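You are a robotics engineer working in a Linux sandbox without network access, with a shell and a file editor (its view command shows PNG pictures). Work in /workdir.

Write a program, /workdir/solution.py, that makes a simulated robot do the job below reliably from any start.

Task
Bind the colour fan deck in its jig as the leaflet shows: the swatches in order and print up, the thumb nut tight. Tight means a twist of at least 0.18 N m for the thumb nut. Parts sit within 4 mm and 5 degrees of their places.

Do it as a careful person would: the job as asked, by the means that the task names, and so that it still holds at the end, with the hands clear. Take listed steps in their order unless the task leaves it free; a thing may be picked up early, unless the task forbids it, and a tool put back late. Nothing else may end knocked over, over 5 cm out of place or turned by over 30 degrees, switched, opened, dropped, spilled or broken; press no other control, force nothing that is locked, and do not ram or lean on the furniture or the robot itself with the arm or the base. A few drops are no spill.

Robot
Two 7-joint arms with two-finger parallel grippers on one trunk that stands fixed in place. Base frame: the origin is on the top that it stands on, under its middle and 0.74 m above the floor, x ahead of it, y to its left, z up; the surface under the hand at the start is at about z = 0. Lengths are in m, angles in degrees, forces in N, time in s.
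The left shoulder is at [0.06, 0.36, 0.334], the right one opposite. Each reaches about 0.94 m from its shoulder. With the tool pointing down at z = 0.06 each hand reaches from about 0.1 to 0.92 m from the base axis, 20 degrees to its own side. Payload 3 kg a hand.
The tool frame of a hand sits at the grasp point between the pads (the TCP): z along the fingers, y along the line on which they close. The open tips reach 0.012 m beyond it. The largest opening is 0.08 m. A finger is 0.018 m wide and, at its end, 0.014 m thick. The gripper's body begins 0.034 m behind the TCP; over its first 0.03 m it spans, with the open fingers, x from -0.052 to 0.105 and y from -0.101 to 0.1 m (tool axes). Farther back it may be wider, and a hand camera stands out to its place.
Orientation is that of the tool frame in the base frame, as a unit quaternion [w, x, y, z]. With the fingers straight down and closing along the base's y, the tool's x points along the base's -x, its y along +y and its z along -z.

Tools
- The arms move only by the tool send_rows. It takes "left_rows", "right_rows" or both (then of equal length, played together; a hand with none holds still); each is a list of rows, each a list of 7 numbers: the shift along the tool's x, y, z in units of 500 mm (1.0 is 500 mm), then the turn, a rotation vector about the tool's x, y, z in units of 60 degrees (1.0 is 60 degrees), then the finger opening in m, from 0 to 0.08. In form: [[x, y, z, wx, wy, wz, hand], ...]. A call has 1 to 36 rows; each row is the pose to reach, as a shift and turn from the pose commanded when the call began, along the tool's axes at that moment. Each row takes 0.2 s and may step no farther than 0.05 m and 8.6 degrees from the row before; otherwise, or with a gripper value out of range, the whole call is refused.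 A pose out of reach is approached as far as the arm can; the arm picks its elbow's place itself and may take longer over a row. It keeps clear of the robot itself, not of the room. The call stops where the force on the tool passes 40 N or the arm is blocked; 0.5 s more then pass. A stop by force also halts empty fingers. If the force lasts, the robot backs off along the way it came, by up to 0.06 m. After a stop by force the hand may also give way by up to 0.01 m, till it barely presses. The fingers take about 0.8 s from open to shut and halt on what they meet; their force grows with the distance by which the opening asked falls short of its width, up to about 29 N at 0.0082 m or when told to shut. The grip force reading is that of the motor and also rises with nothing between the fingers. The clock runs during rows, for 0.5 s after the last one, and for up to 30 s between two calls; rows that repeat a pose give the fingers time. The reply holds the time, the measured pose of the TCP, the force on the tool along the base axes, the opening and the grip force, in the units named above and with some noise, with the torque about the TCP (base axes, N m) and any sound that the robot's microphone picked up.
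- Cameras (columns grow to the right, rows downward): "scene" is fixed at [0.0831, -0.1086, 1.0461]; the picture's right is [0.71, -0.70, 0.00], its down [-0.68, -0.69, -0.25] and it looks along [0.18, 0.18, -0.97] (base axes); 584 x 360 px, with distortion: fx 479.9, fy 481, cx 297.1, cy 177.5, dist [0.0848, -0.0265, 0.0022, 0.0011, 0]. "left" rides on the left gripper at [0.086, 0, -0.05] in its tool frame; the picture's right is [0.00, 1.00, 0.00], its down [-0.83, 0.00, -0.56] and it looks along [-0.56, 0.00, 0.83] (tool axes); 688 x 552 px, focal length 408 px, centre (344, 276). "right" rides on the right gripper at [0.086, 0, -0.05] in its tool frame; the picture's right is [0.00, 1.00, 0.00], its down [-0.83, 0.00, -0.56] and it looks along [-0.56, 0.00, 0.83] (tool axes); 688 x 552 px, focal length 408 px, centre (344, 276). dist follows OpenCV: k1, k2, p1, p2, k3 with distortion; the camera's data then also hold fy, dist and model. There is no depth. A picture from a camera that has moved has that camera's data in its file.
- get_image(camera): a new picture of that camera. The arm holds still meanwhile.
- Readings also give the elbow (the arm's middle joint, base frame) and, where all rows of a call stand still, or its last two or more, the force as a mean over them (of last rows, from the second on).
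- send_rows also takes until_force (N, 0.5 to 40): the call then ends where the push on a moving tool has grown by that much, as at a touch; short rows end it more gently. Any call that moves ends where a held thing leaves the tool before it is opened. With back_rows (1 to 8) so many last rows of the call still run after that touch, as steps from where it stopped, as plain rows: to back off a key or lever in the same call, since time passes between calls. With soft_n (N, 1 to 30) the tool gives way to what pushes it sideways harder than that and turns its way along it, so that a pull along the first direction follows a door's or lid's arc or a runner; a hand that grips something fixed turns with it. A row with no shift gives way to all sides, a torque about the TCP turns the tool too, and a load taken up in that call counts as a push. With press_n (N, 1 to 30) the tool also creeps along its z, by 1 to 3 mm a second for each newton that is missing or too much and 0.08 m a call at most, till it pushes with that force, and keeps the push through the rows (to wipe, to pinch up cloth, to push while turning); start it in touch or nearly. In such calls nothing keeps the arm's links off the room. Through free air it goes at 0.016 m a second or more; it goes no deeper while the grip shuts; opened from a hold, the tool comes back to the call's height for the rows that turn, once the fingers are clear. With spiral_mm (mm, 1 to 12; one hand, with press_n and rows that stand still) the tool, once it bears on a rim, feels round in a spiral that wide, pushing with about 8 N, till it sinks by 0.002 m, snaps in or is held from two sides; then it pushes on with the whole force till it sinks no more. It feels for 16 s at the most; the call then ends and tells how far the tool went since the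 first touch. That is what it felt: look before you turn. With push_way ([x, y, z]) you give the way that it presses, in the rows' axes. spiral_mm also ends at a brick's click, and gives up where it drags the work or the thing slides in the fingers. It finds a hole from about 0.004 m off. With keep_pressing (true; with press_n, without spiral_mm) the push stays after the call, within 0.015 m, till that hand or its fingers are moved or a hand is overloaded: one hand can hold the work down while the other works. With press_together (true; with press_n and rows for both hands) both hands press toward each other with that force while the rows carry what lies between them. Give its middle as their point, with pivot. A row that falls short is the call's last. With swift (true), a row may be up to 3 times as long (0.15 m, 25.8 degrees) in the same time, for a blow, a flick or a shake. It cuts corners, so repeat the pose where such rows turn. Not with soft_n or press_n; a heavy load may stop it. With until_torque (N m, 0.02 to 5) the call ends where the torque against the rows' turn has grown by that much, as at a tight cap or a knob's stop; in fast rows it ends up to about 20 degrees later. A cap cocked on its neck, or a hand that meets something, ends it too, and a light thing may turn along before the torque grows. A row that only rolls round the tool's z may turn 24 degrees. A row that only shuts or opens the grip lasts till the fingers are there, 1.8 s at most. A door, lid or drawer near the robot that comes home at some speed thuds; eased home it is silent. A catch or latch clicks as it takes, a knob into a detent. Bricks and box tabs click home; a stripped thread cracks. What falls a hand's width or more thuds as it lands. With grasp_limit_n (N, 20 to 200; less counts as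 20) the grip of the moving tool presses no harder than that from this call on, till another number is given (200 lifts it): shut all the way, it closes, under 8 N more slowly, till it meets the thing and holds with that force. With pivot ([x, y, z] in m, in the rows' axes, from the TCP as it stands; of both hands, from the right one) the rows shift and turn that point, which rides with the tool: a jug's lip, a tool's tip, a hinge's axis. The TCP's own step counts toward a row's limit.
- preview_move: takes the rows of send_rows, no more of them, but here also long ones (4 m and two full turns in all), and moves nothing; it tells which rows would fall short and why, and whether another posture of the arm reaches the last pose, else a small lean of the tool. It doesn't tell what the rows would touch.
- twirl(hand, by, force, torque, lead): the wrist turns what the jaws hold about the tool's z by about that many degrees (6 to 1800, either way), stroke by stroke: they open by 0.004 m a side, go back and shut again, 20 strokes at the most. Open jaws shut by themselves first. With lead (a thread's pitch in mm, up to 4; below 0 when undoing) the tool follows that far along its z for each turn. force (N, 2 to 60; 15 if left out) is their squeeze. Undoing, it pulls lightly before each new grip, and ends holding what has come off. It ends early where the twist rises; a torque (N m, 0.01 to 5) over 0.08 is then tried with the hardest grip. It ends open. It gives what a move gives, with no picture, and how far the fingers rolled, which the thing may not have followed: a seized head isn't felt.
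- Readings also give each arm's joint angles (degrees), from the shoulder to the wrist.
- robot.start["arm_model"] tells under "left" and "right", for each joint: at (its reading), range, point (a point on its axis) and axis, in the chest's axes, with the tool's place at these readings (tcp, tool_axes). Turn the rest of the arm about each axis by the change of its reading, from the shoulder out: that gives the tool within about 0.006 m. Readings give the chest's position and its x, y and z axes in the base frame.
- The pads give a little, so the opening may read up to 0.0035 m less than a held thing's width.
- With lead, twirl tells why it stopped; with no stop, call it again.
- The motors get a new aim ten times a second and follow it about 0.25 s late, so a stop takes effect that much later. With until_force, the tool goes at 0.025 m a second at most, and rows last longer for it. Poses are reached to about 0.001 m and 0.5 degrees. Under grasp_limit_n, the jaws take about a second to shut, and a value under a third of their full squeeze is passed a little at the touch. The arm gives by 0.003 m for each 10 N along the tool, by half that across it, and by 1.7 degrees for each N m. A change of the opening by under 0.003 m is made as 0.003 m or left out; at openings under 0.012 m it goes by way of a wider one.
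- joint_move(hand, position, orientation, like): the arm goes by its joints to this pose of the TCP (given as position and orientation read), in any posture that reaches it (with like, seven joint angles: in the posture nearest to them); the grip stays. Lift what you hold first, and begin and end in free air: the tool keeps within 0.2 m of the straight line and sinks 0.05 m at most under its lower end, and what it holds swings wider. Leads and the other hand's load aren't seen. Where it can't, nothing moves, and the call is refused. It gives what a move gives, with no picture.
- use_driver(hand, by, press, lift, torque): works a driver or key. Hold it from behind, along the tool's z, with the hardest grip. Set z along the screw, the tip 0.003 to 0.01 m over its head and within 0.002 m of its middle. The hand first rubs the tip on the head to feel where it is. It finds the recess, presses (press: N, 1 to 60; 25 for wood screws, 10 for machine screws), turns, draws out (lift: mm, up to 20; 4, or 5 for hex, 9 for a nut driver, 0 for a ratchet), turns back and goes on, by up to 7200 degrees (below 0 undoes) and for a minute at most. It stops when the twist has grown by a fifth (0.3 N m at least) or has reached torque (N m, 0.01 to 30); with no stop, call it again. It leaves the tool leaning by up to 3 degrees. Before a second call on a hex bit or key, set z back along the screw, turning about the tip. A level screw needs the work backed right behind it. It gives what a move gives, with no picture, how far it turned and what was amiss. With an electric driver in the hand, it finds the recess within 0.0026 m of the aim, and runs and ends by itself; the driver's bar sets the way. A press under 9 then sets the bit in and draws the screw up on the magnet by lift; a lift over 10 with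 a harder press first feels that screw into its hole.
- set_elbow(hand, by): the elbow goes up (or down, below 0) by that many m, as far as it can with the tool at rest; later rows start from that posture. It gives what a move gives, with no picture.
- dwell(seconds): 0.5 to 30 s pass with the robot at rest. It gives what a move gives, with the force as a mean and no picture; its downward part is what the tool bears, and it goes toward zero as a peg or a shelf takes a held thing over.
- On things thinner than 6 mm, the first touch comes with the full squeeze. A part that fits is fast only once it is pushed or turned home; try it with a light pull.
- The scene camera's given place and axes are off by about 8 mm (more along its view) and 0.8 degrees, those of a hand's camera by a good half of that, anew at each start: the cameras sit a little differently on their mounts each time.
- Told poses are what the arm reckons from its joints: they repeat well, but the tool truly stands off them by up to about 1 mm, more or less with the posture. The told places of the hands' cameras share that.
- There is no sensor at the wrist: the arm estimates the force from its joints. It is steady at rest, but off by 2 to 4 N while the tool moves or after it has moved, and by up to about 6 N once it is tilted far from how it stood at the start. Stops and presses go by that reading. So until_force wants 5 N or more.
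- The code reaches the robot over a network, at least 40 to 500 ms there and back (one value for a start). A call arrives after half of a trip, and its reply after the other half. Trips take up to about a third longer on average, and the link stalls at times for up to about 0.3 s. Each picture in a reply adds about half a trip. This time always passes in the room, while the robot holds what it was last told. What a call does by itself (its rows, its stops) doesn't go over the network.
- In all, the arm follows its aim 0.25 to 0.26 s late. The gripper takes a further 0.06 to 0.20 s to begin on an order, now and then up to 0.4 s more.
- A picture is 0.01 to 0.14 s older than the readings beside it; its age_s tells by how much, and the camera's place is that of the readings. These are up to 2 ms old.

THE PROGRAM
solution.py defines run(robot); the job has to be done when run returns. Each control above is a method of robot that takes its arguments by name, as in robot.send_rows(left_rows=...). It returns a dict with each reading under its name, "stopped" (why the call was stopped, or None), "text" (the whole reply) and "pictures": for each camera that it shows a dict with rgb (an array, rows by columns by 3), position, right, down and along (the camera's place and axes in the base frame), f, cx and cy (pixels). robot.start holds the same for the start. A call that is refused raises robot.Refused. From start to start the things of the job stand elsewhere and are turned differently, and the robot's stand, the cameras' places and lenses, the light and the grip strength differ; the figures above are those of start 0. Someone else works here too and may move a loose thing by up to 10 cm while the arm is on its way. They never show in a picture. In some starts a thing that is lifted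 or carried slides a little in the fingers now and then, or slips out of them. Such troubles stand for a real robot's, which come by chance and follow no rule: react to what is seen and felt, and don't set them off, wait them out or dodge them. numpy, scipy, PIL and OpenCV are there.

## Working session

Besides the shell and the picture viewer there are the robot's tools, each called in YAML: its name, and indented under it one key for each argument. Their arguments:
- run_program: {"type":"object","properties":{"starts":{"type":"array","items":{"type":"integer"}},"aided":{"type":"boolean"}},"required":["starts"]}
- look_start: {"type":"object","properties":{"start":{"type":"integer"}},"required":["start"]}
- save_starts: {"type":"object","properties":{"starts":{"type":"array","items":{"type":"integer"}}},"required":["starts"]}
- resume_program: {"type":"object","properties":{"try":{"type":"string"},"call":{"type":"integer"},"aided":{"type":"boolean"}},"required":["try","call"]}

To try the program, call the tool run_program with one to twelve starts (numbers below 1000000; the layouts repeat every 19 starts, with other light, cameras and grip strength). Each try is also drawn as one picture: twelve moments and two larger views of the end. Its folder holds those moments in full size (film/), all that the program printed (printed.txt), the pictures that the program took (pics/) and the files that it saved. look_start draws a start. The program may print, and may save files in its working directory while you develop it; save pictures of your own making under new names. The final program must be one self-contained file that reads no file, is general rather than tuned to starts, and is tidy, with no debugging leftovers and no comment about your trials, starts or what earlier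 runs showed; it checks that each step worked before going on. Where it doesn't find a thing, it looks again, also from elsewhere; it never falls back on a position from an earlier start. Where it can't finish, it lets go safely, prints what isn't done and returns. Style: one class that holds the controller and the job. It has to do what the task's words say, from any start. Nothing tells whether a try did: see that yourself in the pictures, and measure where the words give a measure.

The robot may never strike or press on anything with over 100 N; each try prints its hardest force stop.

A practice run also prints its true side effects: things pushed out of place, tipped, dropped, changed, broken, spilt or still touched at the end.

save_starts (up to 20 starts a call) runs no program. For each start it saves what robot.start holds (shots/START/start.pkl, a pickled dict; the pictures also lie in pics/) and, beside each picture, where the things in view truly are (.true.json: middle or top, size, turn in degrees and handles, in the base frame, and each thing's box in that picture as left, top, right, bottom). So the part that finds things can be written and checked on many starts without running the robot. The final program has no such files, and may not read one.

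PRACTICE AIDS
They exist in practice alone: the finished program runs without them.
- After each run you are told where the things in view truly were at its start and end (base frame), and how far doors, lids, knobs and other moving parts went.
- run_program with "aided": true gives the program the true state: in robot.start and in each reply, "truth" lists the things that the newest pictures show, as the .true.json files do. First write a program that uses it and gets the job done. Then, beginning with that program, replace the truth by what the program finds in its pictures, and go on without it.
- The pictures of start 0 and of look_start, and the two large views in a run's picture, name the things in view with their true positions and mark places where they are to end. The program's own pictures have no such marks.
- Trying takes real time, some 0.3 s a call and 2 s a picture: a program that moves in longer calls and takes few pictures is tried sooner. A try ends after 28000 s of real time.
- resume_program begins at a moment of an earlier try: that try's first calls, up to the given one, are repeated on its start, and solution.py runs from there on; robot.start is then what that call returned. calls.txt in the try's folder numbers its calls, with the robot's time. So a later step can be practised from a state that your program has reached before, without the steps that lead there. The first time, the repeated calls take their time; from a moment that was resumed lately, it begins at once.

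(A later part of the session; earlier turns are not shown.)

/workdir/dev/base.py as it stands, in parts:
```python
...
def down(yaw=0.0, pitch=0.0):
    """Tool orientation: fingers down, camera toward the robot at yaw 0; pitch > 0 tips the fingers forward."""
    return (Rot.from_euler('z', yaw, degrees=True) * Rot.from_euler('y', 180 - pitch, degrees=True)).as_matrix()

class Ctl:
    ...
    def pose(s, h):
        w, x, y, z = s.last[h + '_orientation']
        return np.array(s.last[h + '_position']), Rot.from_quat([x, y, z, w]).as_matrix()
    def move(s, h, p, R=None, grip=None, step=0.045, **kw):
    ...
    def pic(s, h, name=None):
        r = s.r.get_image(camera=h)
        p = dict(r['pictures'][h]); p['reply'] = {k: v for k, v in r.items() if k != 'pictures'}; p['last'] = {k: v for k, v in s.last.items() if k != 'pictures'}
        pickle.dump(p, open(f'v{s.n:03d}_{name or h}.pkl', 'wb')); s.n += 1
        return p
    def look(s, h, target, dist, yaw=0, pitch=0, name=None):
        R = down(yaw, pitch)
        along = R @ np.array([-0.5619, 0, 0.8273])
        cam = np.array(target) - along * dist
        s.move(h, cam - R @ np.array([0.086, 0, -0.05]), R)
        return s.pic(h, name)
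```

View /tmp/a.png

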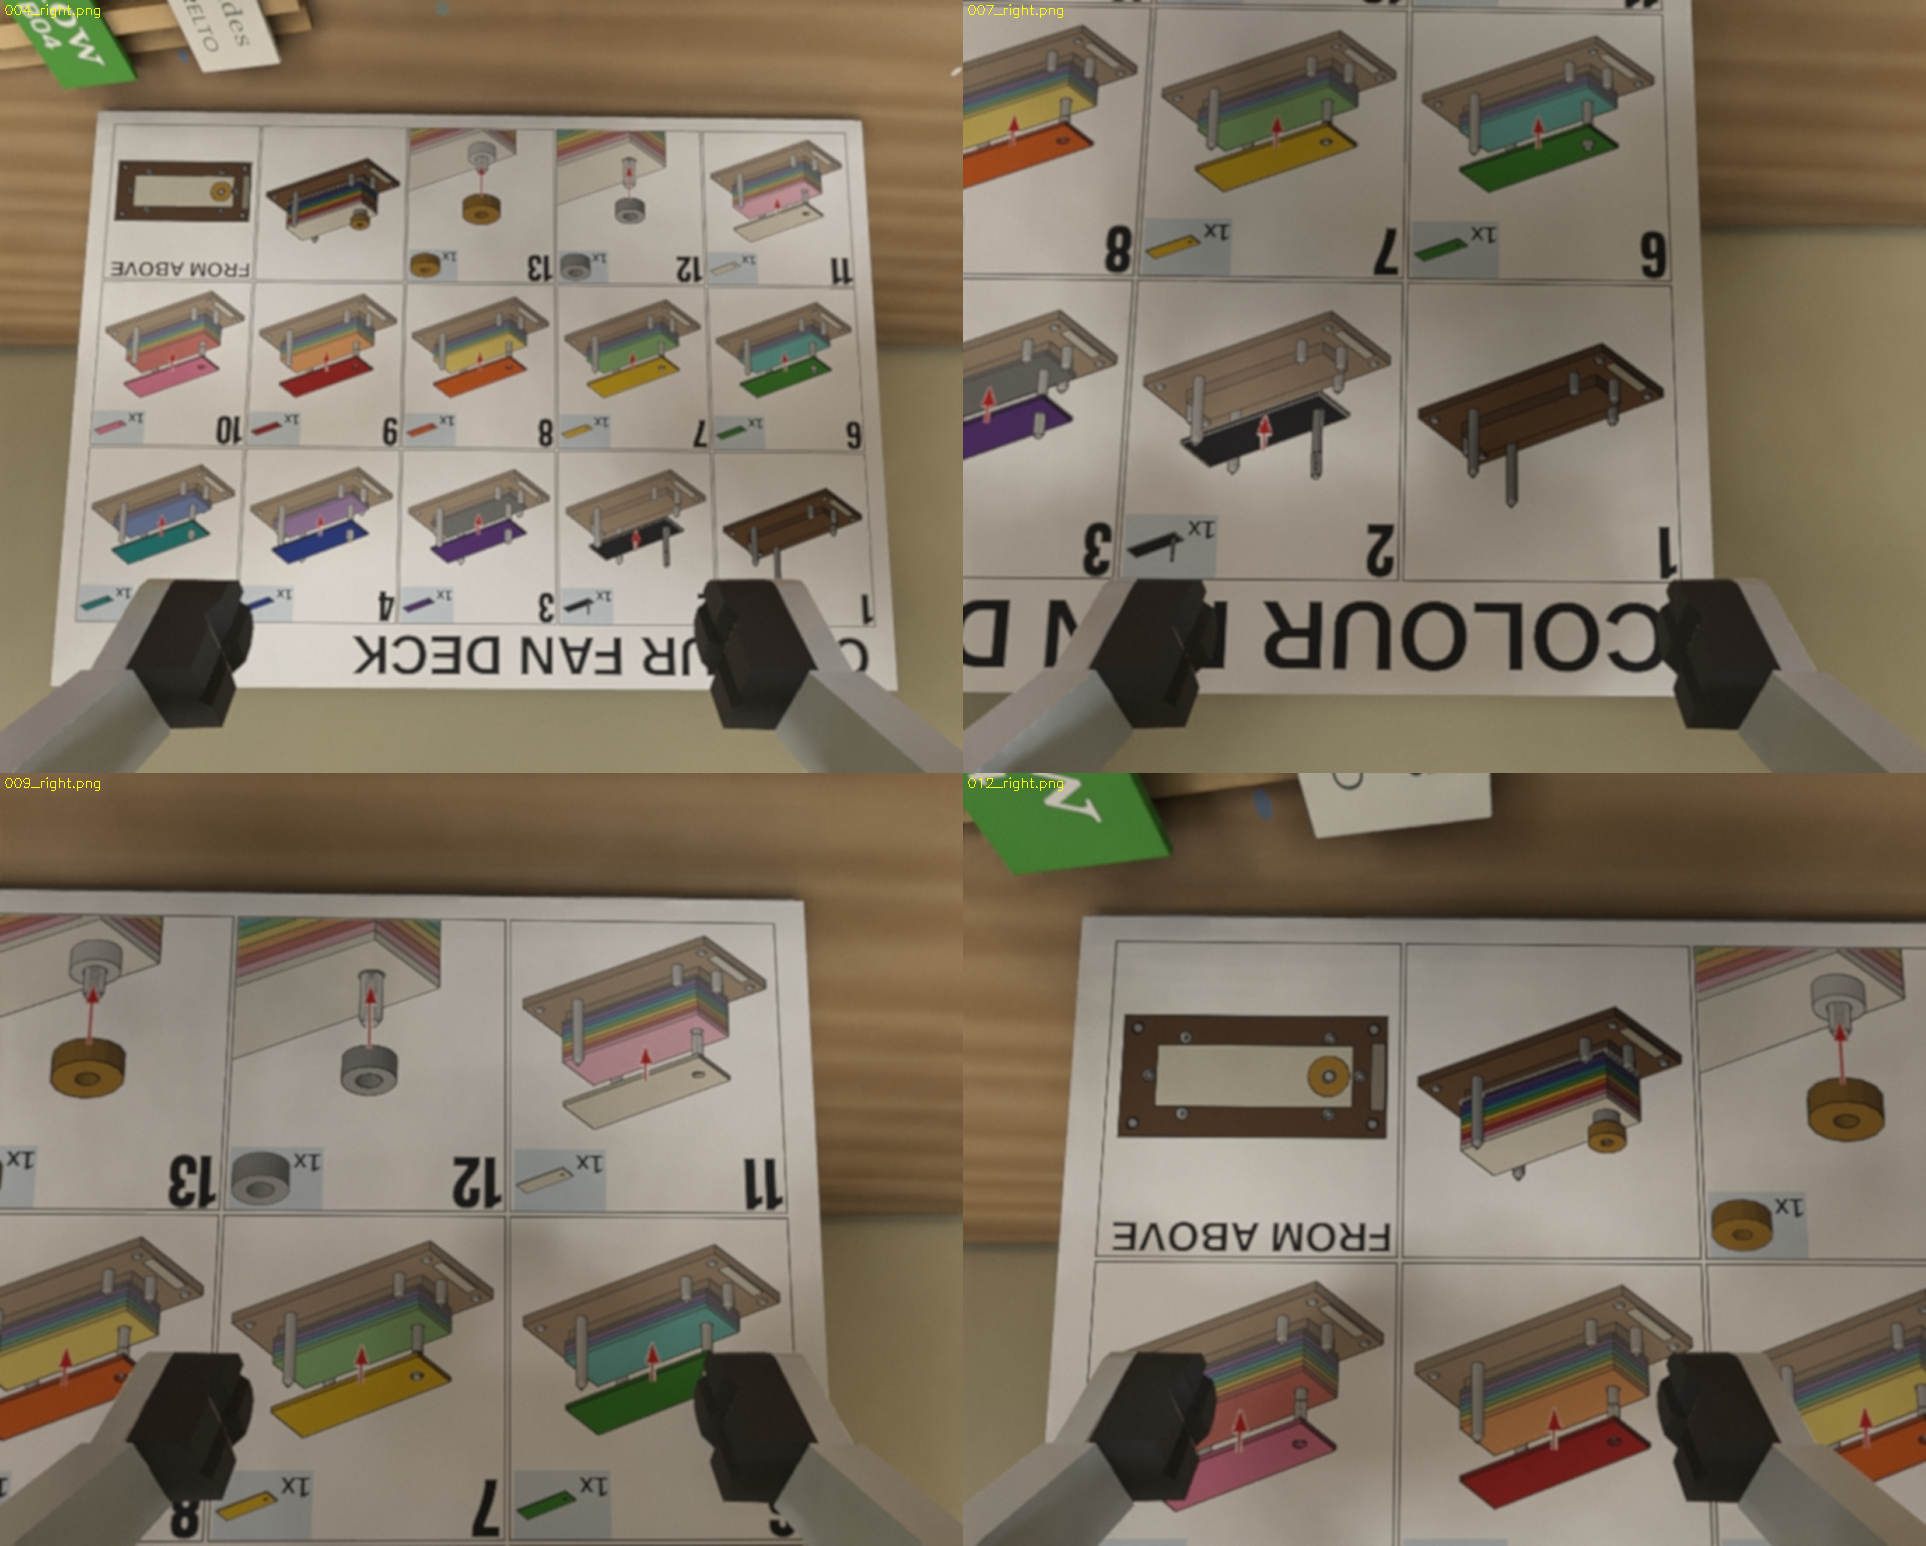

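View /tmp/b.png

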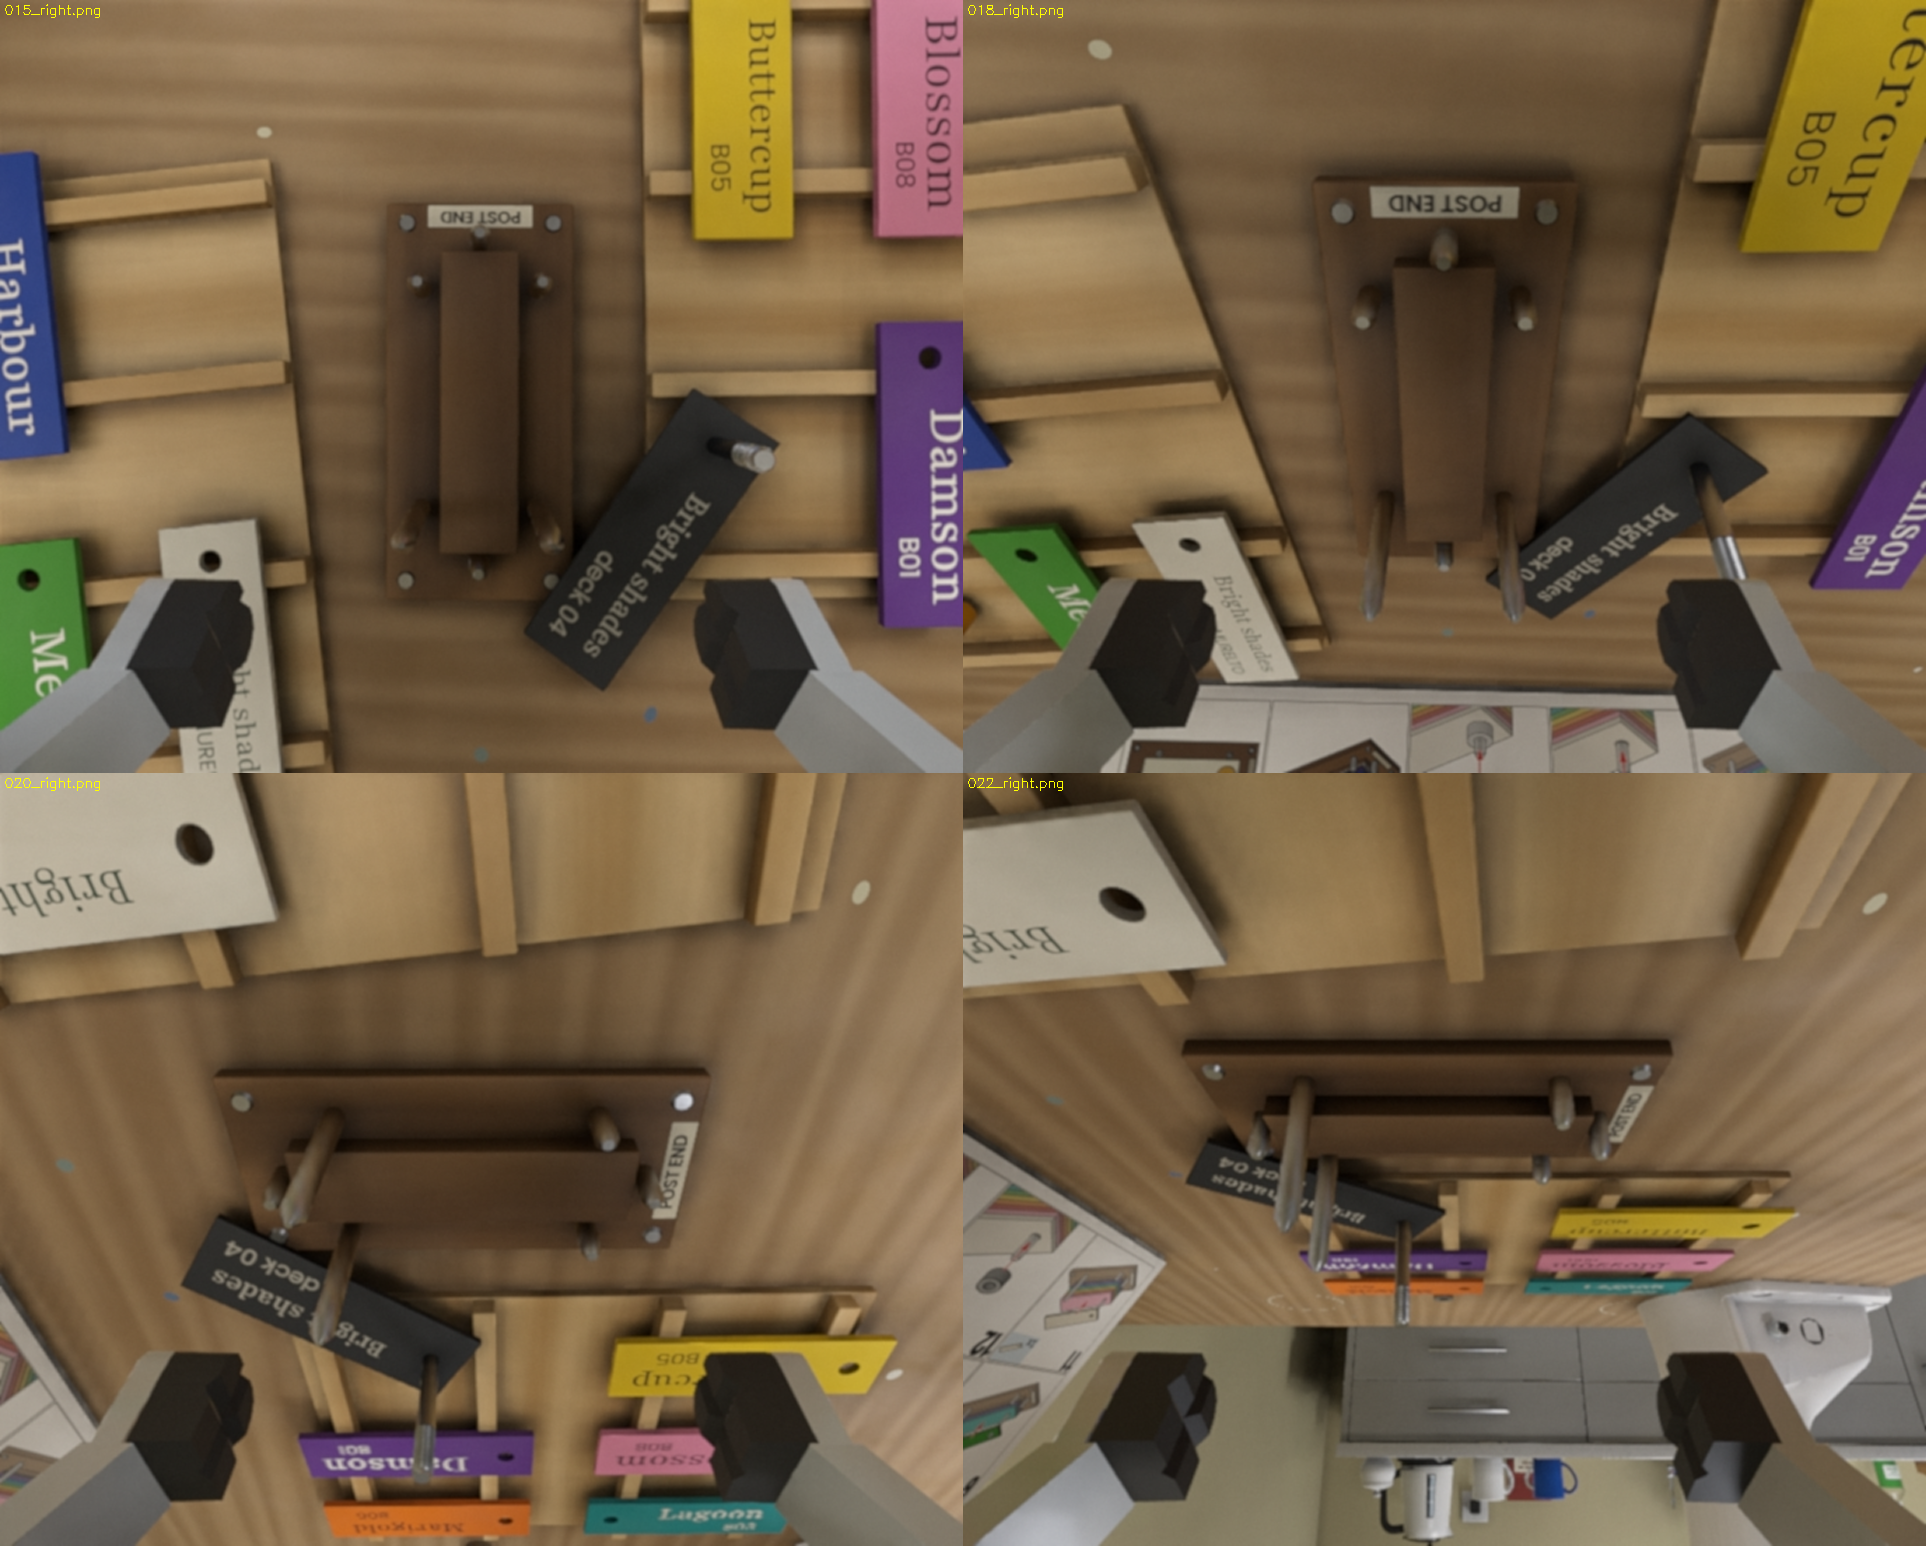

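View /tmp/c.png

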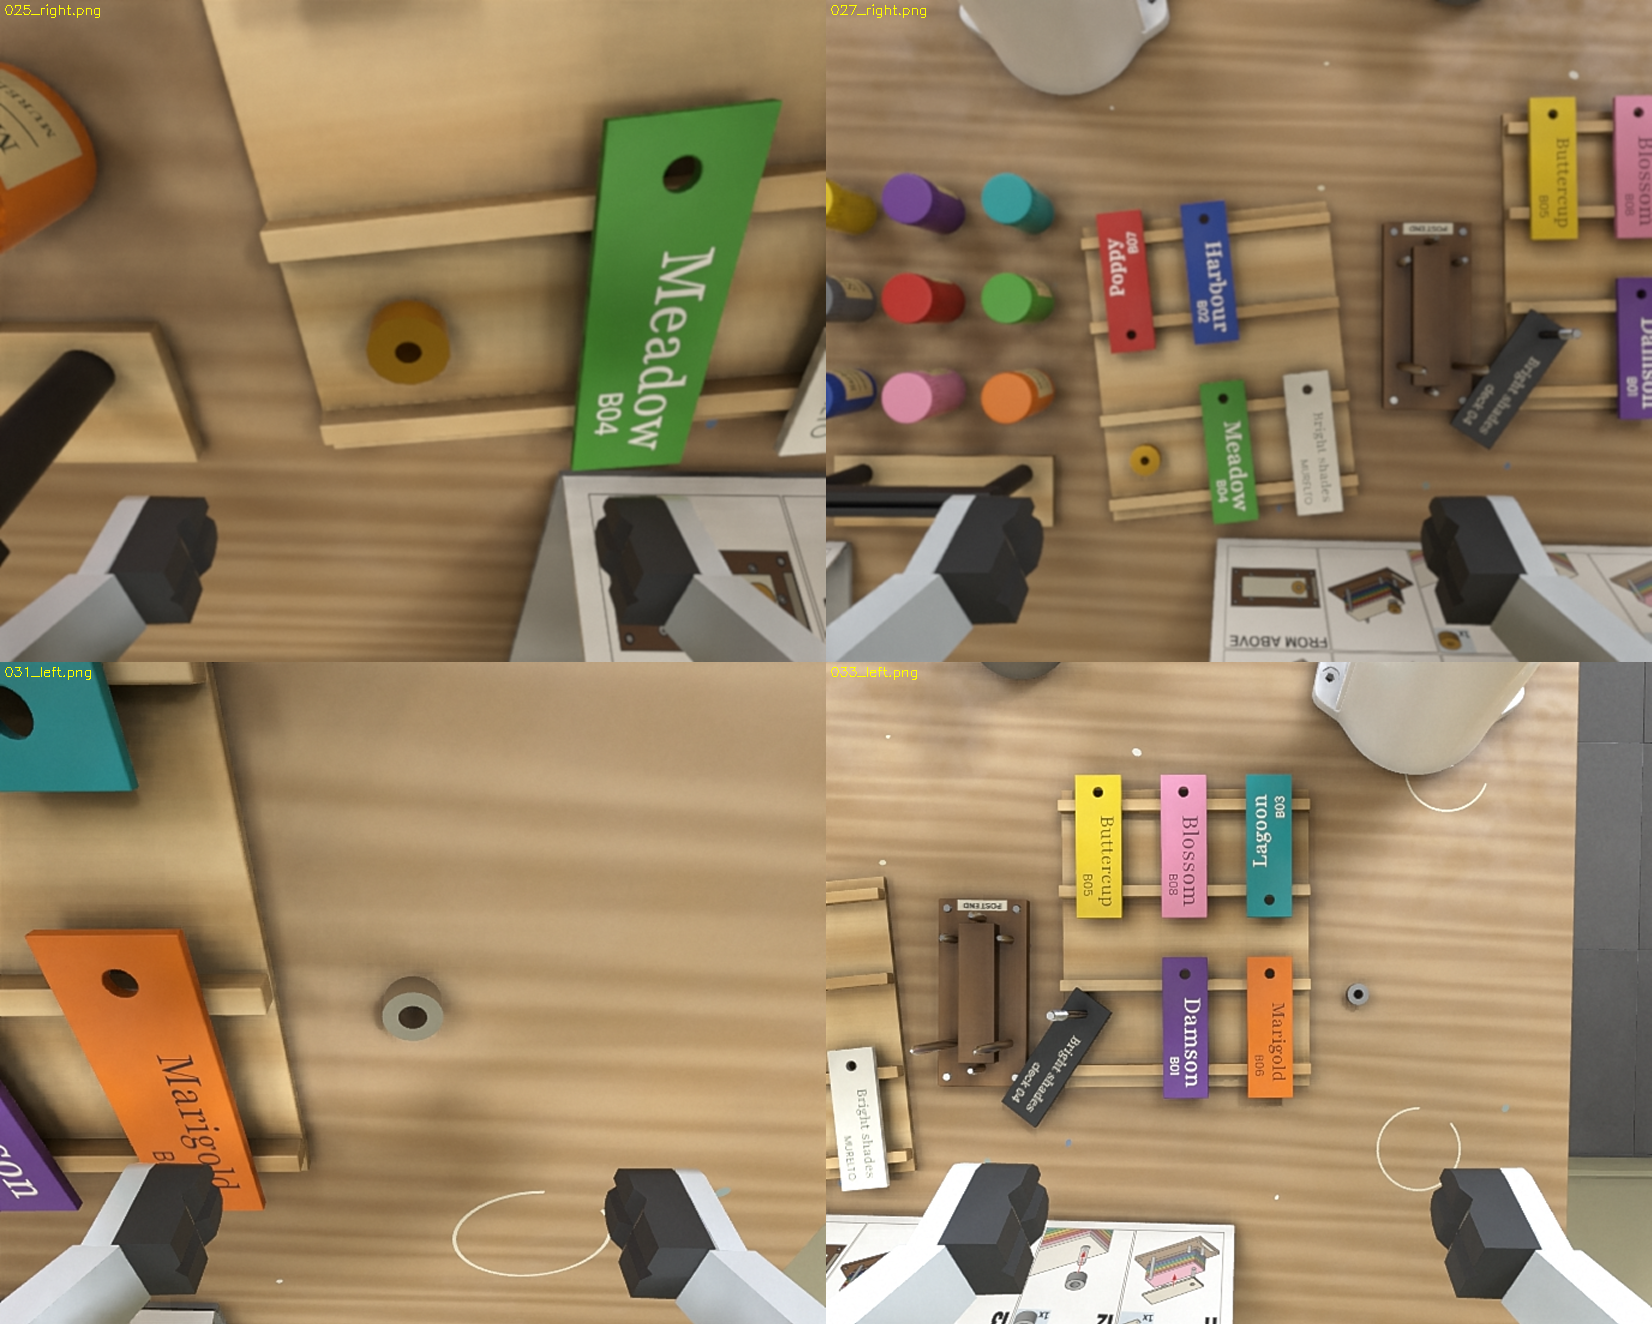

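```bash
cd /workdir; cat dev/base.py > solution.py; cat >> solution.py <<'EOF'

def run(robot):
    c = Ctl(robot)
    for h in ('left', 'right'):
        p, R = c.pose(h)
        c.move(h, [min(p[0], 0.5), p[1], 0.38])
    c.look('left', [0.40, 0.52, 0.0], 0.46, 0, -34.2, 'over')
    c.look('right', [0.40, -0.34, 0.0], 0.46, 0, -34.2, 'over')
    c.look('right', [0.34, -0.06, 0.0], 0.46, 0, -34.2, 'over')
    c.move('right', [0.35, -0.6, 0.35], down())
    c.look('left', [0.34, 0.22, 0.0], 0.46, 0, -34.2, 'over')
    c.look('left', [0.45, 0.04, 0.0], 0.46, 0, -34.2, 'over')
    c.move('left', [0.35, 0.6, 0.35], down())
    c.pic('scene')
EOF
```

```text
(no output)
```

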